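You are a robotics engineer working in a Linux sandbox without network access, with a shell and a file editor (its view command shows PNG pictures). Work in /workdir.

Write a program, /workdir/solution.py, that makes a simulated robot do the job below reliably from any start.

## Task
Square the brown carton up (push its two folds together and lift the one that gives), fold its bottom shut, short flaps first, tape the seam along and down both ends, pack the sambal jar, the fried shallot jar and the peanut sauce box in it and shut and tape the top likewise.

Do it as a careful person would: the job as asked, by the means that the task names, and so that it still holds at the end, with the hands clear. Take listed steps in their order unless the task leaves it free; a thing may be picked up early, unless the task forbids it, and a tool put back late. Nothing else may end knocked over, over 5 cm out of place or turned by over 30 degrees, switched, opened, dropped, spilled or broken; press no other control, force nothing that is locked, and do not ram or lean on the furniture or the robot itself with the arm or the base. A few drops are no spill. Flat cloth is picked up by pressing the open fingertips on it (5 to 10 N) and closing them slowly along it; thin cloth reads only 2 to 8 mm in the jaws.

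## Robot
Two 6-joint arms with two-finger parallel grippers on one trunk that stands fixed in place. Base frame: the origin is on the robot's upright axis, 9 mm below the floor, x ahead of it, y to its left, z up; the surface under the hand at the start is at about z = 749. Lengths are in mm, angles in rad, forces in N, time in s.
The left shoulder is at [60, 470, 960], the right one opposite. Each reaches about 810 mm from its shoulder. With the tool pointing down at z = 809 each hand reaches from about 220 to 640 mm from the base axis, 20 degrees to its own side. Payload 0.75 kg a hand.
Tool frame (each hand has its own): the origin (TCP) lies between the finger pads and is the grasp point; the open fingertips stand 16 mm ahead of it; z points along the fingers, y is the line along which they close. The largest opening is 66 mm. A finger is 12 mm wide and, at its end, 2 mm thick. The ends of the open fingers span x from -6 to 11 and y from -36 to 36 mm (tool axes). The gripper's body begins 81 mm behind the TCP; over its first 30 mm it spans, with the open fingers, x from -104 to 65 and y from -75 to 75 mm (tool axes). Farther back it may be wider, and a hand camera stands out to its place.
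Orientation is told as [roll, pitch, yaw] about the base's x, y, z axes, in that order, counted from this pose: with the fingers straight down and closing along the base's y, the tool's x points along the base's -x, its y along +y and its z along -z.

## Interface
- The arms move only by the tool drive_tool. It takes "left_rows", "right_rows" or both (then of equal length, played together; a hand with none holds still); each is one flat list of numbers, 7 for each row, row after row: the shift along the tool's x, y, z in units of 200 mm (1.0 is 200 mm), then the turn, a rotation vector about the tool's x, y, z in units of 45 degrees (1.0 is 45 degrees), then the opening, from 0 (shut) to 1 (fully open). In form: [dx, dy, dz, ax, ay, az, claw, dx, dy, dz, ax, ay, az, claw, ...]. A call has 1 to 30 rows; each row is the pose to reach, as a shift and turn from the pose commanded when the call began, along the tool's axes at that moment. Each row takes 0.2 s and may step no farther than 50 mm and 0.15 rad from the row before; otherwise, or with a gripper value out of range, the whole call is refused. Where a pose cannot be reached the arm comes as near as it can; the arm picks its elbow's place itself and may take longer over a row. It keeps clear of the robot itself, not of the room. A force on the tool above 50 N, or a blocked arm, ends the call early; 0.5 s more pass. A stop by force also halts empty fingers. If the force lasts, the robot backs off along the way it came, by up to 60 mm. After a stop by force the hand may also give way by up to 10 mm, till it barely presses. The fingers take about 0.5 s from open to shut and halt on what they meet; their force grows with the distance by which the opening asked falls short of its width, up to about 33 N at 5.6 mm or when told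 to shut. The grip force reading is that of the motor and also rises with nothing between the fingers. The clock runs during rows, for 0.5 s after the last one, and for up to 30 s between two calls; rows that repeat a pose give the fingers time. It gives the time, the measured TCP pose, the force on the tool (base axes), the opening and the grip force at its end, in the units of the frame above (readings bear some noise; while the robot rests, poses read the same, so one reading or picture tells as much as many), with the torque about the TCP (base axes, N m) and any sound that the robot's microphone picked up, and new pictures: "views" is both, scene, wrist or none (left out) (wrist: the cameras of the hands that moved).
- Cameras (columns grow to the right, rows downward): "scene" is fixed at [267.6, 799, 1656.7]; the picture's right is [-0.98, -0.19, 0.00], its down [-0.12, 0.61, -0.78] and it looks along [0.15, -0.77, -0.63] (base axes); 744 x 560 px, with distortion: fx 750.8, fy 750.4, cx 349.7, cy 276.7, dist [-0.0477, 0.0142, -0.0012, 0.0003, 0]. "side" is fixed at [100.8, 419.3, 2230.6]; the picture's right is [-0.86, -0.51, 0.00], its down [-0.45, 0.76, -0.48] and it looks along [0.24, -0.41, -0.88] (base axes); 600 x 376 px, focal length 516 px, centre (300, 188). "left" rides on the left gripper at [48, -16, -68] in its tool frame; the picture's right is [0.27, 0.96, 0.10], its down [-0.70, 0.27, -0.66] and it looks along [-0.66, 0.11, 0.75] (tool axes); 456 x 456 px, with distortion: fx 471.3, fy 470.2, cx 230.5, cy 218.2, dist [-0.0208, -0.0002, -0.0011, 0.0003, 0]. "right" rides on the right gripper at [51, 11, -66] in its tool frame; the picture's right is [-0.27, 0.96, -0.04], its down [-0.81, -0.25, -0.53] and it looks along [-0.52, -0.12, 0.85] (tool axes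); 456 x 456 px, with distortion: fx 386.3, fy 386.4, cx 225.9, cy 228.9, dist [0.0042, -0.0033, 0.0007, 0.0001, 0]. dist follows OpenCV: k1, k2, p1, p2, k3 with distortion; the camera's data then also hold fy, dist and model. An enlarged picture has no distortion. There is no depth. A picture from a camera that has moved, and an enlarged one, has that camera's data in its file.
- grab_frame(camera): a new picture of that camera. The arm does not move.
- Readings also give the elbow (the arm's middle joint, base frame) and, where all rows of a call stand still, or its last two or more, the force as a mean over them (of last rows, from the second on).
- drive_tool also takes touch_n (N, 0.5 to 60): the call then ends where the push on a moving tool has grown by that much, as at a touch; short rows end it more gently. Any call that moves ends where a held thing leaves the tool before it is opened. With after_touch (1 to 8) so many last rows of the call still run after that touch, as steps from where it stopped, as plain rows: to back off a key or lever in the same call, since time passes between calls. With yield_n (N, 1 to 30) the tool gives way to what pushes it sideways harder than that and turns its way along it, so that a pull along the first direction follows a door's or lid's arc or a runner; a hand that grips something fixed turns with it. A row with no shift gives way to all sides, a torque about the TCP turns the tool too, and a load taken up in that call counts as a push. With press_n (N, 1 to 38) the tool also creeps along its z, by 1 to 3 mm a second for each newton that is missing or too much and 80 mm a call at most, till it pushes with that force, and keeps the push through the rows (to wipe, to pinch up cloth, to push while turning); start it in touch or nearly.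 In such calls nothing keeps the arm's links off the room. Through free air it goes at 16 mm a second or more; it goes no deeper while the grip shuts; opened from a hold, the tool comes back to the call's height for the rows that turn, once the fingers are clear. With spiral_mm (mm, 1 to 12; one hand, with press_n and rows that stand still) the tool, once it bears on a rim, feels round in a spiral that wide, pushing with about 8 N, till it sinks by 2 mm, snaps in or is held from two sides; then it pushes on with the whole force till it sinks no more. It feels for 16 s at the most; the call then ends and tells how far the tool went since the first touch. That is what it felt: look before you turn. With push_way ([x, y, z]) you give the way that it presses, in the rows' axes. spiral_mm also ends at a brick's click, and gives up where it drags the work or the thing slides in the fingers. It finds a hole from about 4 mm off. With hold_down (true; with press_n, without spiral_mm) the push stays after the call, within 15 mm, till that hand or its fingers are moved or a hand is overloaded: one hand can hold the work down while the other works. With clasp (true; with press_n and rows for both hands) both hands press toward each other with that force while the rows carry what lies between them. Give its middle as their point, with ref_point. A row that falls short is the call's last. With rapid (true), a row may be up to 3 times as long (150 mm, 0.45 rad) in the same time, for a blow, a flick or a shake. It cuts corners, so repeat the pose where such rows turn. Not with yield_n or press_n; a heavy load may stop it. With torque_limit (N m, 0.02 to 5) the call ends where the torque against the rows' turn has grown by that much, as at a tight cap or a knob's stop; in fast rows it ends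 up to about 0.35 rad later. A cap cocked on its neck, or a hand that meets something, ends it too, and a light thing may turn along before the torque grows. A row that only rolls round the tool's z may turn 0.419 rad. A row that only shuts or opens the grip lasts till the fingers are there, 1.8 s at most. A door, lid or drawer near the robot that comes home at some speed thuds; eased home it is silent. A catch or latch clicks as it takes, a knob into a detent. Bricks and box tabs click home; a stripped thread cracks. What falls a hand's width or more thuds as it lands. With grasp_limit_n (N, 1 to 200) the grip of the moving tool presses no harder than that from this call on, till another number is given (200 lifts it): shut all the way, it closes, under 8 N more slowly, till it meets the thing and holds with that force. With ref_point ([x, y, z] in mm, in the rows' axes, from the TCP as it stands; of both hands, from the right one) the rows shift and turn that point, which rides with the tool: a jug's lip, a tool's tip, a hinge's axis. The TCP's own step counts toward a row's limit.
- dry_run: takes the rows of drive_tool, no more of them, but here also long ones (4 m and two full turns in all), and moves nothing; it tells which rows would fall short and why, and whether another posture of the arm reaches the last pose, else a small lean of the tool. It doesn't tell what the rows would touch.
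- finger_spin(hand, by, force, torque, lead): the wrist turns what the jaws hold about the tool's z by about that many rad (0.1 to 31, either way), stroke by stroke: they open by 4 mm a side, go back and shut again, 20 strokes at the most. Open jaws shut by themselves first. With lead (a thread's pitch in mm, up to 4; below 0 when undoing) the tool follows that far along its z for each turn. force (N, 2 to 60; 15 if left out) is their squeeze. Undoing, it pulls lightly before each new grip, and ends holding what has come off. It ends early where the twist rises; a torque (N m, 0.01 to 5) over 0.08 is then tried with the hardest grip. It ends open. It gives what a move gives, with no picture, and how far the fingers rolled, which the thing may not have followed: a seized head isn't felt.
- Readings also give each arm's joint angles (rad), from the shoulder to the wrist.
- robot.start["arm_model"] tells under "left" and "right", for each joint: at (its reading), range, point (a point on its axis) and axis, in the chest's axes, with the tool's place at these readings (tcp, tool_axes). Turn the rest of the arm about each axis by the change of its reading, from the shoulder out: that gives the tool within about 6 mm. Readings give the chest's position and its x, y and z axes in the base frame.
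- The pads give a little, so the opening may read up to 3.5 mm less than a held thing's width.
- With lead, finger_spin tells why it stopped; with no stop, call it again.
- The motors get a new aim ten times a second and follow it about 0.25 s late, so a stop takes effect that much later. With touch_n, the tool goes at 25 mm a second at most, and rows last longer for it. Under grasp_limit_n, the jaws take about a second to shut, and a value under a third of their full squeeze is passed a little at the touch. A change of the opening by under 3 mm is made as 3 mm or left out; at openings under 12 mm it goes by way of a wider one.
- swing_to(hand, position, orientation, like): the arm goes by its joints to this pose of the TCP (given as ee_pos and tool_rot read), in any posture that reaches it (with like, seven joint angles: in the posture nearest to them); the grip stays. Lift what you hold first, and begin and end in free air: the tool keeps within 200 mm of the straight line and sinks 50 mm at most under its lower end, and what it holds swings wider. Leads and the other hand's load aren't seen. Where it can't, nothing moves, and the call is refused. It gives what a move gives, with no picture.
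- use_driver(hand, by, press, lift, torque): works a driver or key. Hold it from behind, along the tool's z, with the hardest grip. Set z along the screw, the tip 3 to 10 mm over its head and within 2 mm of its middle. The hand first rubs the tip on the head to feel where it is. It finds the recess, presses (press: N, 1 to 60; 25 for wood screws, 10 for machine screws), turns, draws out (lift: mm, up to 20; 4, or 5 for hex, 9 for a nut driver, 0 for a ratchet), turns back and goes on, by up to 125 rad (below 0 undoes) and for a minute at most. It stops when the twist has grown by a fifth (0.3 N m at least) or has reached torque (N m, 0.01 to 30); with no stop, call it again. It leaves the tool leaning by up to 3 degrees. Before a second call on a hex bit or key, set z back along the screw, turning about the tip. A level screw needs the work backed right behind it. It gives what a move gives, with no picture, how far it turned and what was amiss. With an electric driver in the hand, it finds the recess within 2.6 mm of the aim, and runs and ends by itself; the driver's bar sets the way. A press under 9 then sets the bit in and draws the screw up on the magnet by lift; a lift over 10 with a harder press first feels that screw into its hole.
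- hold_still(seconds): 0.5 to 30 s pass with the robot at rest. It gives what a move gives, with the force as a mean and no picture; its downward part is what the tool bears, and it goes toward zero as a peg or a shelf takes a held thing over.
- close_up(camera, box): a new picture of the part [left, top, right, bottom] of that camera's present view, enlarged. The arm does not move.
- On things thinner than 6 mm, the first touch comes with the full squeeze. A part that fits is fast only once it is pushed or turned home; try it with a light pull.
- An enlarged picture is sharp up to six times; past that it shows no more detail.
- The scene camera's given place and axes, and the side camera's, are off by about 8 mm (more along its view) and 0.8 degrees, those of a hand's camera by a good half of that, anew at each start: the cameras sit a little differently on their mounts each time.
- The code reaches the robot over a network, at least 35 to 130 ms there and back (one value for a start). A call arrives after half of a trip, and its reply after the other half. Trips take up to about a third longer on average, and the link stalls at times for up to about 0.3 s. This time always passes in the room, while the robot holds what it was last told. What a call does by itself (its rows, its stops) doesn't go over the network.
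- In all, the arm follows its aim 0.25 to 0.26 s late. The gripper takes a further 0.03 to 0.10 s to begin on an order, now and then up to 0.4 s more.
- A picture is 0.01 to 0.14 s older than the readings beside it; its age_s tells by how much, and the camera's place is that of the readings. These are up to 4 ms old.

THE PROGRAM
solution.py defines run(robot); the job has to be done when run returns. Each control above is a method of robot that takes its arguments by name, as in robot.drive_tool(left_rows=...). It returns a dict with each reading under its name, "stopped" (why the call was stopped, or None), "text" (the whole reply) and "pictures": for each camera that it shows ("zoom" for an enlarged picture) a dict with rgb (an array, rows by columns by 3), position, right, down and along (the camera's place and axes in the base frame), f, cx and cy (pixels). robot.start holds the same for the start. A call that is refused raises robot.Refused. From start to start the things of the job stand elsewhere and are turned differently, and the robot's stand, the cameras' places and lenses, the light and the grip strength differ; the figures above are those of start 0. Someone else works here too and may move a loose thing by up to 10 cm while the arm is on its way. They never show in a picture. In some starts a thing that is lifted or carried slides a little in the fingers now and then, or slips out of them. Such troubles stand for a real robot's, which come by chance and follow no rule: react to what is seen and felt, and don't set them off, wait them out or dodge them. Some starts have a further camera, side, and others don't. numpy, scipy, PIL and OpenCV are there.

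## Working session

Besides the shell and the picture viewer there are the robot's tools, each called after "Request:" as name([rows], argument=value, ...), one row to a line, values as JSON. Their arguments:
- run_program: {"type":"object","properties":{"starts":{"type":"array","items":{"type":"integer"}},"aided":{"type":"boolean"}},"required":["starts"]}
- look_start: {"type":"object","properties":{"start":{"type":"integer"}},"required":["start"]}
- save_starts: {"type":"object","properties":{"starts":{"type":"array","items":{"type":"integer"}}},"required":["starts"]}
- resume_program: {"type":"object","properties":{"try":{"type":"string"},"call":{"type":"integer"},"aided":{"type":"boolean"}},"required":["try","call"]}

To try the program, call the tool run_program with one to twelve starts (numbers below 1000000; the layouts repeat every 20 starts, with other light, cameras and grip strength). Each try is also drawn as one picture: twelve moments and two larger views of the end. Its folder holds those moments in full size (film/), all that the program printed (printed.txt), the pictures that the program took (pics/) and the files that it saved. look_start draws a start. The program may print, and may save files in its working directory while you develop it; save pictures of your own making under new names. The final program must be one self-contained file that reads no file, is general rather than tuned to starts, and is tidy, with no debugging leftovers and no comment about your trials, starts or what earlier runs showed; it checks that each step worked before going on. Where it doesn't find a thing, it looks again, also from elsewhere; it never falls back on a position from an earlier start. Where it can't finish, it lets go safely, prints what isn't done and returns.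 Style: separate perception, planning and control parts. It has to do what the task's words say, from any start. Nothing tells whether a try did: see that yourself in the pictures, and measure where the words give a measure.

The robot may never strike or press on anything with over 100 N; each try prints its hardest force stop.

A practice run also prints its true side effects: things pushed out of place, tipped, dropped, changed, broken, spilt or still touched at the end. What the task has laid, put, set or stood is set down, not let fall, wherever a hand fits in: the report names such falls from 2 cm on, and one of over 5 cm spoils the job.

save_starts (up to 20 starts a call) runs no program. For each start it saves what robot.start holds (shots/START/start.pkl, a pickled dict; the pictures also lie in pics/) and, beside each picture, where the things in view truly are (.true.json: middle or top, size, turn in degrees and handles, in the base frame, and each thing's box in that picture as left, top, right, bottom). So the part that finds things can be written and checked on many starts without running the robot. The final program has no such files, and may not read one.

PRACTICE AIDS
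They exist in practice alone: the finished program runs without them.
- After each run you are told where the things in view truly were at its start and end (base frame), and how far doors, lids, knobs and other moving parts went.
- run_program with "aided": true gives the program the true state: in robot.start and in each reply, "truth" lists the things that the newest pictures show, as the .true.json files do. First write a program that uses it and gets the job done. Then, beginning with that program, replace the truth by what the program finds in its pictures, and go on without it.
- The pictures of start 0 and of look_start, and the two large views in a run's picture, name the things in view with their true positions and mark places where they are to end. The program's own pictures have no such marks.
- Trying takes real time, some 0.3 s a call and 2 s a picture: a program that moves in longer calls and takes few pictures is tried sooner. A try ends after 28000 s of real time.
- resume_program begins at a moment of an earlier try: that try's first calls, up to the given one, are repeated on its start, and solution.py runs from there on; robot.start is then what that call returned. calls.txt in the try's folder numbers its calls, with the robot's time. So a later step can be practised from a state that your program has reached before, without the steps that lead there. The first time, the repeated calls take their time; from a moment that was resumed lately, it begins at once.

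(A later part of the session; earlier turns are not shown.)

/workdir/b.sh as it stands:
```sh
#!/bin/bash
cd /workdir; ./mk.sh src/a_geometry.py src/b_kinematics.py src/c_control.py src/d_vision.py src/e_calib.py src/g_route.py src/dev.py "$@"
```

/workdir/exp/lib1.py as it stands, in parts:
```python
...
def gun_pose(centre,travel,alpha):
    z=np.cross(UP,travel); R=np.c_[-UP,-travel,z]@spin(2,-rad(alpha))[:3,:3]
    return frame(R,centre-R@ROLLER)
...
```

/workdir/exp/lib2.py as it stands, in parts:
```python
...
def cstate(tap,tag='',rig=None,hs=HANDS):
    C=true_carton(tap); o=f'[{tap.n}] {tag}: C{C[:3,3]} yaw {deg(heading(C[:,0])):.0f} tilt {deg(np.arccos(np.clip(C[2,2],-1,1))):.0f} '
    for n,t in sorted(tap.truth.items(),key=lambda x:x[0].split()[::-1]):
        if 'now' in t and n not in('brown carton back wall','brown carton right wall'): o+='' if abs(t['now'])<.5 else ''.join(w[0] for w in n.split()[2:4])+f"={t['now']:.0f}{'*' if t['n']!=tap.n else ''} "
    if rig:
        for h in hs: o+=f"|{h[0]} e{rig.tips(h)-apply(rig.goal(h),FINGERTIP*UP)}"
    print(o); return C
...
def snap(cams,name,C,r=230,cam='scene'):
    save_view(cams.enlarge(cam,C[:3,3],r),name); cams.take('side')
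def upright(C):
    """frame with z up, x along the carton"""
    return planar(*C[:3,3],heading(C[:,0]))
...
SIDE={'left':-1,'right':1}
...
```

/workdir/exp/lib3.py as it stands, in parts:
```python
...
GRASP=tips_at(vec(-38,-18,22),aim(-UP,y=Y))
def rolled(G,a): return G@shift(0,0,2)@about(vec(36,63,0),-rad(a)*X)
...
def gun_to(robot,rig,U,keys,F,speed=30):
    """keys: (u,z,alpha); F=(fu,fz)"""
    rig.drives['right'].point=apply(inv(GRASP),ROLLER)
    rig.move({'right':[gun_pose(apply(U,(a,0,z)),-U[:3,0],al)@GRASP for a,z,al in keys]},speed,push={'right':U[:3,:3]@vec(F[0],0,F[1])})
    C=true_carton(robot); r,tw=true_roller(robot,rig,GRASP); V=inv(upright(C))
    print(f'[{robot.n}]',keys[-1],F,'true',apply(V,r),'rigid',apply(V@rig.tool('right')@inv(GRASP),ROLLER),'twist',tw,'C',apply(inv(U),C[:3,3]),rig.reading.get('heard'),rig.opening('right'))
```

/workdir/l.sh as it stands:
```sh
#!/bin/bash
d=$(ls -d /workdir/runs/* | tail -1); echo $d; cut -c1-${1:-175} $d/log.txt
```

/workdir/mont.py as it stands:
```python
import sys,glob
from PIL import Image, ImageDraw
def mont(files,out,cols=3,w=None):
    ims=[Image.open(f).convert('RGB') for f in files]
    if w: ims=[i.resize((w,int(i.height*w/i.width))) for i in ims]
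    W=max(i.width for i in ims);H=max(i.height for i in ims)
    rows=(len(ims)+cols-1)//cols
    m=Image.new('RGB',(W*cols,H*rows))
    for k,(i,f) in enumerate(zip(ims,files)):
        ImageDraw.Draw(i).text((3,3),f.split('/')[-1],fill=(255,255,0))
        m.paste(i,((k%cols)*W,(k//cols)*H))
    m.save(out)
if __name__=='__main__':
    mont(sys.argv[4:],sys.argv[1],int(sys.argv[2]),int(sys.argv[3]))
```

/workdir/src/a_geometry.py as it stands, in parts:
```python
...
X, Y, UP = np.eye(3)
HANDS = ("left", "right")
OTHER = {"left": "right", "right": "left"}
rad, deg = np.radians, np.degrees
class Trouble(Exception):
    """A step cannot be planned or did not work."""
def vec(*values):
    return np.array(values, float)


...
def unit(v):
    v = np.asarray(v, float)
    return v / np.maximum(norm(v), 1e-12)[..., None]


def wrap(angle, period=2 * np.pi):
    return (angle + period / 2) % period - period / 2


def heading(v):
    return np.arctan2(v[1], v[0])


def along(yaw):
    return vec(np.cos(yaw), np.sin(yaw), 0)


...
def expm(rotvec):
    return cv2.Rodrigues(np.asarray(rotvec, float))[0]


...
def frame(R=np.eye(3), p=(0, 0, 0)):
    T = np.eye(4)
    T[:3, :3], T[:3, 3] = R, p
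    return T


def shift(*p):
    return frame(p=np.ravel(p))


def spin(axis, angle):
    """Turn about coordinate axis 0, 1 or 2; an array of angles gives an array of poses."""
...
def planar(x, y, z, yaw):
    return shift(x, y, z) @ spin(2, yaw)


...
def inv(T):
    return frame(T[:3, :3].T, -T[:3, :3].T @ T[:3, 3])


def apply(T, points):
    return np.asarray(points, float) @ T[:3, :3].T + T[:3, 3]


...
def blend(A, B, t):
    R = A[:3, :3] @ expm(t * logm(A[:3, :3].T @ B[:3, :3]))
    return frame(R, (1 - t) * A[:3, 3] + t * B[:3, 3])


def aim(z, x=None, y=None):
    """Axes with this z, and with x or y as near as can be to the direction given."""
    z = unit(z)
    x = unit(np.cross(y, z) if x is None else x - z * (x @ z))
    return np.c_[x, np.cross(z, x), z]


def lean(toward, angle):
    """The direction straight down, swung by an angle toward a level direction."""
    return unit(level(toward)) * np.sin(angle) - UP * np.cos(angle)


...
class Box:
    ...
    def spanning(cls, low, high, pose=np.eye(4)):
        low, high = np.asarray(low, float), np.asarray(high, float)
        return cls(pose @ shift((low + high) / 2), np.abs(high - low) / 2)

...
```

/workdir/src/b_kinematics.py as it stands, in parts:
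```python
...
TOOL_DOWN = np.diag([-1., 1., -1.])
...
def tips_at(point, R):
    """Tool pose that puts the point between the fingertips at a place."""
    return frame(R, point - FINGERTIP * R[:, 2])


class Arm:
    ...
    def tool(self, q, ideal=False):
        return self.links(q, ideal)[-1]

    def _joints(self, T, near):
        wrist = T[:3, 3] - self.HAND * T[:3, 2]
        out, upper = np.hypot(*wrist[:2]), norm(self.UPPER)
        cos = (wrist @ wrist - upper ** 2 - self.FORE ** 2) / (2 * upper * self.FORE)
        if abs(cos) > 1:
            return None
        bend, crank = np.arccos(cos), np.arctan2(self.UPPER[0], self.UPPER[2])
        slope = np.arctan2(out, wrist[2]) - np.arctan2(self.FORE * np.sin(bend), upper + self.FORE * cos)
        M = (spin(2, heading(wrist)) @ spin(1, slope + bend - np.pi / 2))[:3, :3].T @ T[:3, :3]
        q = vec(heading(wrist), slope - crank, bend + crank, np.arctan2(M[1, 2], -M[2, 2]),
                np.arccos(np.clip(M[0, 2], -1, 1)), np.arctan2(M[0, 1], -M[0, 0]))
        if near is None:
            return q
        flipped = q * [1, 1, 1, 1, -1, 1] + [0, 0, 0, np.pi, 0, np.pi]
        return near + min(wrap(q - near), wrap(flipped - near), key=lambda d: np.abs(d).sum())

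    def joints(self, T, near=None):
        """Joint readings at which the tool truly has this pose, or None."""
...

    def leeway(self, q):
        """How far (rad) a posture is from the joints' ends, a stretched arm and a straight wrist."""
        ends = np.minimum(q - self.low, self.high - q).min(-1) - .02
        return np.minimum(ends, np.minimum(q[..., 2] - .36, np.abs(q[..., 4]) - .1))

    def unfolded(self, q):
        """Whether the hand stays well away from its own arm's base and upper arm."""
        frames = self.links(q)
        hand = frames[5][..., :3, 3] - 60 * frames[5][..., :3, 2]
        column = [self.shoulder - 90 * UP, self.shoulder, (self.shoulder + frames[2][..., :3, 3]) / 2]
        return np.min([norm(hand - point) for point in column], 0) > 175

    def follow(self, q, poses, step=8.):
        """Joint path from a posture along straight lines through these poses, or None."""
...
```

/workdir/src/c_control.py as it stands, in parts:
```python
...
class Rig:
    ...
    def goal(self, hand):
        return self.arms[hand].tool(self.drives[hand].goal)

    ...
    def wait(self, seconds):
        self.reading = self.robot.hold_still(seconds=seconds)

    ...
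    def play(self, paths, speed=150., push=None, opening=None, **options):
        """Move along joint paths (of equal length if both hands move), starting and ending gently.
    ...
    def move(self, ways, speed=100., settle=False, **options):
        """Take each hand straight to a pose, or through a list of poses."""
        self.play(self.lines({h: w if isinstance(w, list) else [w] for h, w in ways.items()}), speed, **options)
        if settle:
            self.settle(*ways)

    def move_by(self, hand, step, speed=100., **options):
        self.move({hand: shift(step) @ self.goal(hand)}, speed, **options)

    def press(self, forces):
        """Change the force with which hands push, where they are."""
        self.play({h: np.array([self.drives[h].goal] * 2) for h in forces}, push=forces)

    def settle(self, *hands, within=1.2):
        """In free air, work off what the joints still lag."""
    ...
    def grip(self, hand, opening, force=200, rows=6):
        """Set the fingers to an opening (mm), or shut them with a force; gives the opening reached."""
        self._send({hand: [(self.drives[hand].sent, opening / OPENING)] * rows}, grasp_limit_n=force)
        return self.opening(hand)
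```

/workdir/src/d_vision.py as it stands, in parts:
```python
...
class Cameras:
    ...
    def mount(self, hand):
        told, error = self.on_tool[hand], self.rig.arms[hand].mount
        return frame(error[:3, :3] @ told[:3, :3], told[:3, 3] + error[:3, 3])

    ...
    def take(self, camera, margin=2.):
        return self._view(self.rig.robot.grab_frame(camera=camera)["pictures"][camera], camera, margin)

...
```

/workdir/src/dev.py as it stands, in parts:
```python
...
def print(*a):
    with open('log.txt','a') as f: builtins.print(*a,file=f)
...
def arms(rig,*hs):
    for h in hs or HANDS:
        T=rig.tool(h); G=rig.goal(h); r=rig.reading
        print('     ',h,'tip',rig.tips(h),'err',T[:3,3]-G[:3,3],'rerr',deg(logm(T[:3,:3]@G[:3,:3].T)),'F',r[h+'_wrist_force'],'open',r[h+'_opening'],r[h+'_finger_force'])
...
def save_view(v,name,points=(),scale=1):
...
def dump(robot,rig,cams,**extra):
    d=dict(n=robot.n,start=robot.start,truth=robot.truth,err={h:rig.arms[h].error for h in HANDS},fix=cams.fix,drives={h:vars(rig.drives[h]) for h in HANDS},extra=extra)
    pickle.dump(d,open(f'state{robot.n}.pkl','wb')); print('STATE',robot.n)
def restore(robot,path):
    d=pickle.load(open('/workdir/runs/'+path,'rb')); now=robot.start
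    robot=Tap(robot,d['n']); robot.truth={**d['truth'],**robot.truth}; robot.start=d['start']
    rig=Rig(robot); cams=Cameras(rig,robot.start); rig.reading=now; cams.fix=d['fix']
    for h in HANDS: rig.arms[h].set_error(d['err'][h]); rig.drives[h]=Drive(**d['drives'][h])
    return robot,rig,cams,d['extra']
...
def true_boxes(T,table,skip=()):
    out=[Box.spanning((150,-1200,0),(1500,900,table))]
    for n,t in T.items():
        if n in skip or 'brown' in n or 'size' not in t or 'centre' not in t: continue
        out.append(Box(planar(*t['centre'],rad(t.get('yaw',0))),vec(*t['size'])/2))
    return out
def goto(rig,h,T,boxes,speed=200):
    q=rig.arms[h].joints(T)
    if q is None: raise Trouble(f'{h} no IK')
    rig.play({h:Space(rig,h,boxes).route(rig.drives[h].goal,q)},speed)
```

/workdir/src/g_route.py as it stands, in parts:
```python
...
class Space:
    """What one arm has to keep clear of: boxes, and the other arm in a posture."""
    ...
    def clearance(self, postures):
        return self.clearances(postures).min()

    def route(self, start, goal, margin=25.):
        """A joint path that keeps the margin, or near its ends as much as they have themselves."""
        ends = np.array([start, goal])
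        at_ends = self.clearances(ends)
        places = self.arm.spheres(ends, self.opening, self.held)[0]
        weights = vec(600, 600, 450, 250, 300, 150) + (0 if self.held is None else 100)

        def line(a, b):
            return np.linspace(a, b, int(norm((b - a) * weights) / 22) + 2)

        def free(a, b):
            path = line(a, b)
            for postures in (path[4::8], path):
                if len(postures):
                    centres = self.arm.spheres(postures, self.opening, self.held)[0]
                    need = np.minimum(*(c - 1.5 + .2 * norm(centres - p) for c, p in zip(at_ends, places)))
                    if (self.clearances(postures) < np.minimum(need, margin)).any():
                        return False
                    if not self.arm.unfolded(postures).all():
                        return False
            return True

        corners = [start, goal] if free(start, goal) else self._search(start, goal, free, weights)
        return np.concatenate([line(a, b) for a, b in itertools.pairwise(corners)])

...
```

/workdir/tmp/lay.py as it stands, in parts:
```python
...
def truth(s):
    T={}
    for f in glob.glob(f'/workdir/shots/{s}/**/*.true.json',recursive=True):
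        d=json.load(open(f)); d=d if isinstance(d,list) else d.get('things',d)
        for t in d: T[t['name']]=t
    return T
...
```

```bash
cd /workdir && cat > exp/e32.py <<'E'
def run(robot):
    robot,rig,cams,x=restore(robot,'041_start11/state246.pkl'); table=x['blank'][2,3]; cams.take('side'); U=x['U']; u=U[:3,0]; h='right'; G=x['G']
    boxes=true_boxes(robot.truth,table,('red tape gun',))+[Box(U,vec(104,74,52))]
    def R(k,F):
        gun_to(robot,rig,U,[k],F,20); print('      M',round(float(np.dot(rig.reading['right_moment'],rig.tool(h)[:3,2])),2))
    R((-100,66,-55),(0,-3)); R((-108,66,-55),(0,-2)); R((-116,66,-55),(0,-1)); R((-122,62,-58),(0,0)); R((-116,56,-60),(1,0))
    for z,f in zip(np.linspace(54,10,9),np.linspace(2,6,9)): R((-116,round(z),-60),(float(f),0))
    for a in(-48,-40,-32): R((-116,10,a),(5,0))
    R((-128,10,-35),(0,0)); rig.move({h:gun_pose(apply(U,(-145,0,130)),-u,-25)@GRASP})
    goto(rig,h,shift(0,0,170)@rolled(G,90)@GRASP@spin(2,rad(-60)),boxes,150)
    rig.move({h:[shift(0,0,60)@rolled(G,80)@GRASP]+[rolled(G,a)@GRASP for a in(60,40,20,0)]+[G@GRASP]},70)
    rig.drives[h].load=(0.,(0,0,0)); rig.drives[h].held=None; rig.grip(h,66); rig.move({h:rig.goal(h)@shift(0,0,-70)})
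    rig.press({'left':0*u}); rig.move_by('left',40*UP); rig.grip('left',66)
    for hh in HANDS:
        s=SIDE[hh]; p=apply(U,(s*103,0,35)); ray=lean(-s*u,rad(55)); goto(rig,hh,frame(aim(ray,y=-UP),p-170*ray)@inv(cams.mount(hh)),boxes); v=cams.take(hh)
        save_view(v,'w_'+hh,[apply(U,[(s*103.6,y,z) for y in(-30,30) for z in(51.6,41.6,31.6,21.6,11.6,1.6,-8.4)]+[(s*a,y,51.6) for y in(-30,30) for a in(93.6,83.6,73.6)])],2)
    cams.take('side'); cstate(robot,'end'); dump(robot,rig,cams,**x)
E
./b.sh exp/lib1.py exp/lib2.py exp/lib3.py exp/e32.py; python3 tmp/mock.py
```

```text
mock ok
```

Request:
resume_program(try="041_start11", call=246, aided=true)

```text
start 11: the program ran to its end; ended at 622 s after 33 calls; force stops 0; side effects: none; picture: runs/045_start11/film.png
truly, at the start (base frame, mm): brown carton middle [401.0, -71.0, 749.0], turned -68.0 degrees; sambal jar middle [391.0, 219.0, 785.0], turned -80.0 degrees; brown carton inside top [362.0, -87.0, 821.0], turned -68.0 degrees; fried shallot jar middle [372.0, 146.0, 785.0], turned -81.0 degrees; peanut sauce box middle [507.0, 186.0, 768.0], turned 49.0 degrees; brown carton left bottom flap middle [316.0, -73.0, 756.0], turned to 0.0 degrees (shut 90.0, open 0.0); brown carton front bottom flap middle [324.0, -102.0, 749.0], turned to 0.0 degrees (shut 90.0, open 0.0); brown carton left top flap middle [464.0, -13.0, 756.0], turned to 0.0 degrees (shut 90.0, open 0.0); brown carton left wall middle [390.0, -43.0, 756.0], turned to 2.0 degrees (shut 90.0, open 0.0); brown carton back bottom flap middle [376.0, -232.0, 758.0], turned to 0.0 degrees (shut 90.0, open 0.0); brown carton front top flap middle [479.0, -40.0, 749.0], turned to 0.0 degrees (shut 90.0, open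 0.0); brown carton back wall middle [453.0, -201.0, 758.0], turned to 178.0 degrees (shut 90.0, open 0.0); brown carton back top flap middle [531.0, -170.0, 758.0], turned to 0.0 degrees (shut 90.0, open 0.0)
truly, at the end (base frame, mm): brown carton middle [352.0, -84.0, 867.0], turned -66.0 degrees; sambal jar middle [386.0, 420.0, 785.0], turned -80.0 degrees; brown carton inside top [417.0, -54.0, 909.0], turned -66.0 degrees; fried shallot jar middle [310.0, 422.0, 785.0], turned -81.0 degrees; peanut sauce box middle [470.0, 403.0, 768.0], turned 0.0 degrees; brown carton left wall middle [376.0, 39.0, 867.0], turned to 89.9 degrees (shut 90.0, open 0.0); brown carton left bottom flap middle [391.0, 6.0, 911.0], turned to 89.9 degrees (shut 90.0, open 0.0); brown carton right wall middle [459.0, -147.0, 867.0], turned to 89.9 degrees (shut 90.0, open 0.0); brown carton right bottom flap middle [444.0, -115.0, 911.0], turned to 89.9 degrees (shut 90.0, open 0.0); brown carton front bottom flap middle [384.0, -69.0, 915.0], turned to 90.2 degrees (shut 90.0, open 0.0); brown carton back bottom flap middle [451.0, -40.0, 915.0], turned to 90.2 degrees (shut 90.0, open 0.0); brown carton left top flap middle [376.0, 39.0, 787.0], turned to -0.0 degrees (shut 90.0, open 0.0); brown carton right top flap middle [459.0, -147.0, 787.0], turned to 0.0 degrees (shut 90.0, open 0.0); brown carton back wall middle [483.0, -25.0, 867.0], turned to 90.1 degrees (shut 90.0, open 0.0); brown carton front top flap middle [352.0, -83.0, 783.0], turned to 0.9 degrees (shut 90.0, open 0.0); brown carton back top flap middle [483.0, -25.0, 783.0], turned to 0.3 degrees (shut 90.0, open 0.0)
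truly, parts that move: brown carton left bottom flap turns from 90 (shut) to 0 (open) degrees: 0 at the start, 0 to 90 on the way, 89.9 at the end; brown carton front bottom flap turns from 90 (shut) to 0 (open) degrees: 0 at the start, 0 to 90.3 on the way, 90.2 at the end; brown carton left top flap turns from 90 (shut) to 0 (open) degrees: 0 at the start, 0 to 0 on the way, -0 at the end; brown carton left wall turns from 90 (shut) to 0 (open) degrees: 2 at the start, 2 to 89.9 on the way, 89.9 at the end; brown carton back bottom flap turns from 90 (shut) to 0 (open) degrees: 0 at the start, 0 to 90.3 on the way, 90.2 at the end; brown carton front top flap turns from 90 (shut) to 0 (open) degrees: 0 at the start, 0 to 0.9 on the way, 0.9 at the end; brown carton back wall turns from 90 (shut) to 0 (open) degrees: 178 at the start, 90.1 to 178 on the way, 90.1 at the end; brown carton back top flap turns from 90 (shut) to 0 (open) degrees: 0 at the start, 0 to 0.5 on the way, 0.3 at the end
```

```bash
cd /workdir && ./l.sh | sed 's/C \[[^]]*\]//' | awk '/^      M/{printf "%s\n",$0;next}{printf "\n%s",$0}' | grep -v '^$' | tr -s ' '; d=$(ls -d runs/* | tail -1); python3 mont.py tmp/m.png 2 600 $d/w_left.png $d/w_right.png
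```

```text
/workdir/runs/045_start11
 !! 246 ['heard: rip, rip']
[248] (-100, 66, -55) (0, -3) true [-100. 1.2 60.9] rigid [-102.1 0.3 59.3] twist [1.3 0.2] None 22.0 M 0.2
[249] (-108, 66, -55) (0, -2) true [-110.6 0.8 53.8] rigid [-110. -0.5 55.6] twist [-0.2 0.4] None 21.8 M 0.33
[250] (-116, 66, -55) (0, -1) true [-117.1 2.4 55.9] rigid [-116.3 -0.8 57.8] twist [-0.3 0.8] None 21.8 M 0.3
[251] (-122, 62, -58) (0, 0) true [-122.8 4.1 54.1] rigid [-121.7 0. 55.8] twist [-0.2 1.1] None 21.8 M 0.39
[252] (-116, 56, -60) (1, 0) true [-116.1 2.3 45.2] rigid [-114.2 -0.6 47.8] twist [-0.6 0.9] None 21.8 M 0.38
[253] (-116, 54, -60) (2.0, 0) true [-117.6 1.2 43.1] rigid [-113.7 -0.4 48.3] twist [-1.6 0.4] None 21.8 M 0.46
[254] (-116, 48, -60) (2.5, 0) true [-117. 3.2 39.3] rigid [-113.4 -0.2 44.7] twist [-1.6 0.8] None 21.8 M 0.47
[255] (-116, 43, -60) (3.0, 0) true [-115. 2.7 35.2] rigid [-112.9 -0.3 39.2] twist [-1. 0.9] None 21.8 M 0.73
[256] (-116, 38, -60) (3.5, 0) true [-116.3 1.7 28.1] rigid [-110.8 -0.5 35.2] twist [-2.3 0.6] rip 21.8 M 0.61
[257] (-116, 32, -60) (4.0, 0) true [-116.1 2.1 19.2] rigid [-110.1 -0.5 27.7] twist [-2.9 0.7] rip 22.0 M 0.78
[258] (-116, 26, -60) (4.5, 0) true [-117. 3.7 12.8] rigid [-109.2 2. 23.2] twist [-3.5 0.4] None 22.0 M 0.65
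[259] (-116, 21, -60) (5.0, 0) true [-116.1 7.2 6.1] rigid [-106.6 3.1 19.7] twist [-4.7 1.1] rip 22.4 M 0.68
[260] (-116, 16, -60) (5.5, 0) true [-117.7 7.2 -3.1] rigid [-104. 2.5 14.8] twist [-6.6 1.2] None 22.8 M 0.69
[261] (-116, 10, -60) (6.0, 0) true [-116.5 7. -9.1] rigid [-102. 3.5 10. ] twist [-7. 0.8] None 23.0 M 0.83
[262] (-116, 10, -48) (5, 0) true [-116.4 11.8 -8.2] rigid [-94.9 8.5 9.7] twist [-8.3 0.8] None 23.4 M 0.57
 !! 263 ['heard: snap']
[263] (-116, 10, -40) (5, 0) true [-120.6 13.9 -7.2] rigid [-95.1 7.2 9. ] twist [-9.1 1.7] snap 23.4 M 0.66
[264] (-116, 10, -32) (5, 0) true [-122. 13.2 -0.4] rigid [-96.3 8. 11.4] twist [-8.4 1.4] None 23.6 M 0.37
[265] (-128, 10, -35) (0, 0) true [-152.9 3.1 -7.3] rigid [-126.1 -2. 6. ] twist [-8.8 1.5] None 23.6 M 0.23
[279] end: C[417.5 -54.2 866.7] yaw -66 tilt 180 bb=90 fb=90 lb=90 rb=90 ft=1 lw=90 
STATE 279
```

View /workdir/tmp/m.png

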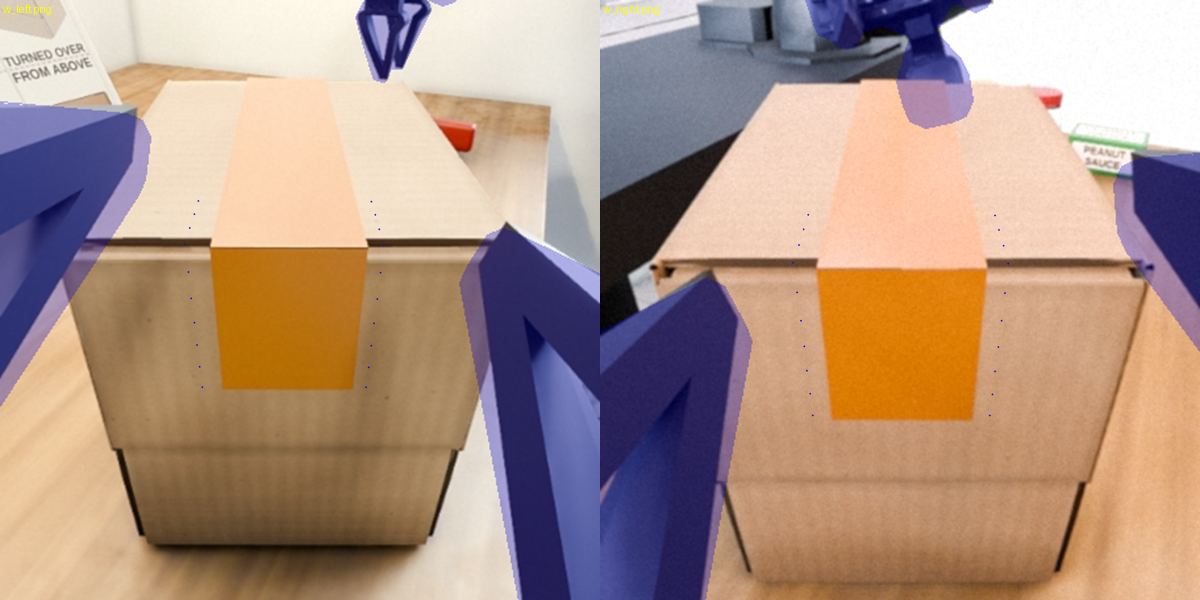

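```bash
cd /workdir
cat > src/f_model.py <<'E'

# ======================================================================================
# Models of the things
# ======================================================================================

SIDES = (X, Y, -X, -Y)                       # outward from a carton's walls; even ones are short
END = {"left": -1, "right": 1}               # the end of the carton at which each hand works
UPPER, LOWER = 0, 1


@dataclass
class Carton:
    """The carton as a tube. Its frame lies in its middle, with x along its length and z along the tube.

    flaps holds how far each flap is folded in, at the +z end and at the -z end; skew is how
    far the short walls lean toward +x from the wall at -y.
    """
    pose: np.ndarray
    flaps: np.ndarray = field(default_factory=lambda: np.zeros((2, 4)))
    skew: float = 0.

    BOARD, FLAP = 3.6, 71.2
    HALF = vec(101.8, 71.8, 0)               # to the middle of the board
    HINGE = (44.2, 48.)                      # along z, for short and long flaps
    SPAN = (67.2, 97.3)                      # half of their widths
    OUTER = vec(103.6, 73.6, 50.)            # half of its size when shut
    RIM = HINGE[1] + FLAP

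    def wall(self, side):
        """Frame in the middle of a wall, with x outward and z along the tube."""
        shear = np.array([[1, np.sin(self.skew), 0], [0, np.cos(self.skew), 0], [0, 0, 1]])
        foot = -self.HALF * Y
        middle = foot + shear @ (SIDES[side] * self.HALF - foot)
        return self.pose @ planar(*middle, heading(SIDES[side]) - (0 if side % 2 else self.skew))

    def flap(self, side, angle=None, end=UPPER):
        """Frame in the middle of a flap's hinge, with x out of its outer face and z along the flap."""
        angle = self.flaps[end, side] if angle is None else angle
        return self.wall(side) @ spin(0, end * np.pi) @ shift(0, 0, self.HINGE[side % 2]) @ spin(1, -angle)

    def panels(self):
        """Its four walls and eight flaps."""
        half = self.BOARD / 2
        walls = [Box(self.wall(s), vec(half, self.HALF[1 - s % 2], self.HINGE[s % 2])) for s in range(4)]
        return walls + [Box.spanning((-half, -self.SPAN[s % 2], 0), (half, self.SPAN[s % 2], self.FLAP), self.flap(s, end=e))
                        for e in (UPPER, LOWER) for s in range(4)]

    def bounds(self):
        corners = apply(inv(self.pose), np.concatenate([panel.corners() for panel in self.panels()]))
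        return Box.spanning(corners.min(0), corners.max(0), self.pose)
E
python3 - <<'E'
s=open('/workdir/src/b_kinematics.py').read()
s=s.replace('''    def leeway(self, q):''','''    def postures(self, T):
        """The joint readings for a pose with the wrist bent either way, as far as they can be reached."""
        q = self._joints(inv(self.fixed[0]) @ T, None)
        if q is None:
            return []
        found = (self.joints(T, wrap(near - self.error[:6])) for near in (q, self.flipped(q)))
        return [q for q in found if q is not None]

    @staticmethod
    def flipped(q):
        return q * [1, 1, 1, 1, -1, 1] + [0, 0, 0, np.pi, 0, np.pi]

    def leeway(self, q):''')
s=s.replace('''        flipped = q * [1, 1, 1, 1, -1, 1] + [0, 0, 0, np.pi, 0, np.pi]
        return near + min(wrap(q - near), wrap(flipped - near), key''','''        return near + min(wrap(q - near), wrap(self.flipped(q) - near), key''')
open('/workdir/src/b_kinematics.py','w').write(s)
s=open('/workdir/src/g_route.py').read()
s=s.replace('''    def route(self, start, goal, margin=25.):''','''    def rate(self, poses, room=20.):
        """How well the arm can go through some poses (up to 1; below 0, not at all), and in which posture it begins.

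        The rating falls near the joints' ends and with less room than this round the arm.
        """
        best = (-np.inf, None)
        for q in self.arm.postures(poses[0]):
            path = self.arm.follow(q, poses[1:], 30.)
            if path is not None and self.arm.unfolded(path).all():
                ease = min(self.arm.leeway(path).min() / .3, self.clearance(path) / room, 1)
                if ease * (1 if q[4] > 0 else .7) > best[0]:
                    best = (ease * (1 if q[4] > 0 else .7), q)
        return best

    def route(self, start, goal, margin=25.):''')
open('/workdir/src/g_route.py','w').write(s)
E
cat > src/h_plan.py <<'E'

# ======================================================================================
# Planning: how the hands take hold and move
# ======================================================================================

def turning_path(start, goal, roll, lift):
    """Poses of the carton from one to another, lifted and rolled about its length by an angle on the way."""
    top = max(start[2, 3], goal[2, 3]) + lift
    raised = [shift((top - pose[2, 3]) * UP) @ pose for pose in (start, goal @ spin(0, -roll))]
    shares = np.linspace(0, 1, 3 + int(abs(roll) / .3))
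    return [start, *[blend(*raised, t) @ spin(0, t * roll) for t in shares], goal]


def clasp_poses(hand, path, line, height, pitch):
    """Tool poses that keep the open fingertips on a short wall of the carton all along its path.

    The fingertips lie on a line at a height (both in the carton's frame). The hand rocks about
    that line, so that at either end it comes from above, or else from its own arm's side.
    """
    inward = -END[hand] * X

    def rock(pose):
        toward = heading(pose[:3, :3] @ inward)
        wish = pose[:3, :3].T @ lean(along(toward + .6 * wrap(END[hand] * rad(75) - toward)), np.pi / 2 - pitch)
        return np.arctan2(np.cross(inward, wish) @ line, inward @ wish)

    rocks = np.linspace(rock(path[0]), rock(path[-1]), len(path) - 2)
    return [pose @ tips_at(height * UP - (Carton.OUTER[0] + 6 * abs(np.sin(r))) * inward, expm(r * line) @ aim(inward, y=line))
            for pose, r in zip(path, [rocks[0], *rocks, rocks[-1]])]


def plan_clasp(spaces, start, goal, rolls, lift):
    """The carton's path, and each hand's first posture and poses, for carrying it between both hands."""
    plans = []
    for roll in rolls:
        path = turning_path(start, goal, roll, lift)
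        for line, height in ((Y, 16 * np.sign(goal[2, 2])), (UP, 0)):
            found = {}
            for hand in HANDS:
                options = []
                for sign, pitch in itertools.product((1, -1), rad([24, 14])):
                    poses = clasp_poses(hand, path, sign * line, height, pitch)
                    poses = [shift(35 * END[hand] * start[:3, 0]) @ poses[0], *poses,
                             shift(35 * END[hand] * goal[:3, 0]) @ poses[-1]]
                    options.append((*spaces[hand].rate(poses), poses))
                found[hand] = max(options, key=lambda option: option[0])
            plans.append((min(option[0] for option in found.values()), path, found))
    rating, path, found = max(plans, key=lambda plan: plan[0])
    if rating <= 0:
        raise Trouble("the carton is out of reach of both hands")
    return path, {h: found[h][1] for h in HANDS}, {h: found[h][2] for h in HANDS}
E
cat > b.sh <<'E'
#!/bin/bash
cd /workdir; ./mk.sh src/a_geometry.py src/b_kinematics.py src/c_control.py src/f_model.py src/d_vision.py src/e_calib.py src/g_route.py src/h_plan.py src/dev.py "$@"
E
cat > exp/e33.py <<'E'
def home_q(rig,h): return rig.arms[h].joints(frame(TOOL_DOWN,(300,-END[h]*640,1060)))
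def clasp(robot,rig,cams,table,start,goal,rolls,lift,f=8):
    boxes=true_boxes(robot.truth,table); t0=time.time()
    path,Q,P=plan_clasp({h:Space(rig,h,boxes,other=home_q(rig,OTHER[h]),opening=50) for h in HANDS},start,goal,rolls,lift)
    print('planned',time.time()-t0,[(deg(Q[h]),(inv(start)@P[h][1])[:3,1]) for h in HANDS])
    for h in HANDS:
        rig.grip(h,50); rig.play({h:Space(rig,h,boxes+[Box(start,vec(104,74,120))]).route(rig.drives[h].goal,Q[h])},200)
    rig.settle(*HANDS); rig.move({h:P[h][1] for h in HANDS},40)
    F=lambda T:{h:-f*END[h]*T[:3,0] for h in HANDS}
    rig.press(F(start)); cstate(robot,'clasp',rig)
    rig.move({h:P[h][2] for h in HANDS},60); cstate(robot,'up',rig)
    rig.move({h:P[h][3:-2] for h in HANDS},90,push=F(goal)); cstate(robot,'turned',rig)
    rig.move({h:P[h][-2] for h in HANDS},50); cstate(robot,'down',rig)
    rig.press({h:0*X for h in HANDS}); rig.move({h:P[h][-1] for h in HANDS},60); return cstate(robot,'off',rig)
def run(robot):
    robot,rig,cams,x=restore(robot,'045_start11/state279.pkl'); table=x['blank'][2,3]; cams.take('side'); robot.truth.pop('red tape gun')
    U=upright(cstate(robot,'start')); F=planar(420,20,table+50,rad(-90))
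    C=clasp(robot,rig,cams,table,U,F@spin(0,np.pi),(np.pi,-np.pi),40); dump(robot,rig,cams,**x)
    K=Carton(upright(C) if C[2,2]>0 else F); boxes=true_boxes(robot.truth,table)+K.panels(); side={'left':1,'right':3}
    def pose(h,a,face,off=0,r=52):
        s=side[h]; z=K.pose[:3,:3]@unit(-END[h]*X*.6-face*SIDES[s]*.3-UP)
        return tips_at(apply(K.flap(s,rad(a)),(face*(4+off),0,r)),aim(z,y=-END[h]*-K.pose[:3,1]*-1))
    def force(h,a,f): return -f*K.flap(side[h],rad(a))[:3,0]
    for h in HANDS: rig.grip(h,0); goto(rig,h,shift(0,0,45)@pose(h,0,-1,15),boxes); print(deg(rig.joints(h)))
    rig.settle(*HANDS); rig.move({h:pose(h,0,-1,15) for h in HANDS})
    for a,f in((0,0),(-30,-1.5),(-60,-3),(-88,-4)):
        rig.move({h:[pose(h,a+15*(a<0),-1),pose(h,a,-1)] for h in HANDS},50,push={h:force(h,a,f) for h in HANDS}); cstate(robot,f'at {a}',rig)
    rig.wait(8)
    rig.move({h:[pose(h,a,-1) for a in(-70,-50,-30,-10)] for h in HANDS},50,push={h:0*X for h in HANDS}); rig.move({h:shift(0,0,60)@rig.goal(h) for h in HANDS}); cstate(robot,'off')
    snap(cams,'a0',K.pose,200); dump(robot,rig,cams,**x)
E
./b.sh exp/lib1.py exp/lib2.py exp/lib3.py exp/e33.py; python3 tmp/mock.py
```

```text
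mock ok
```

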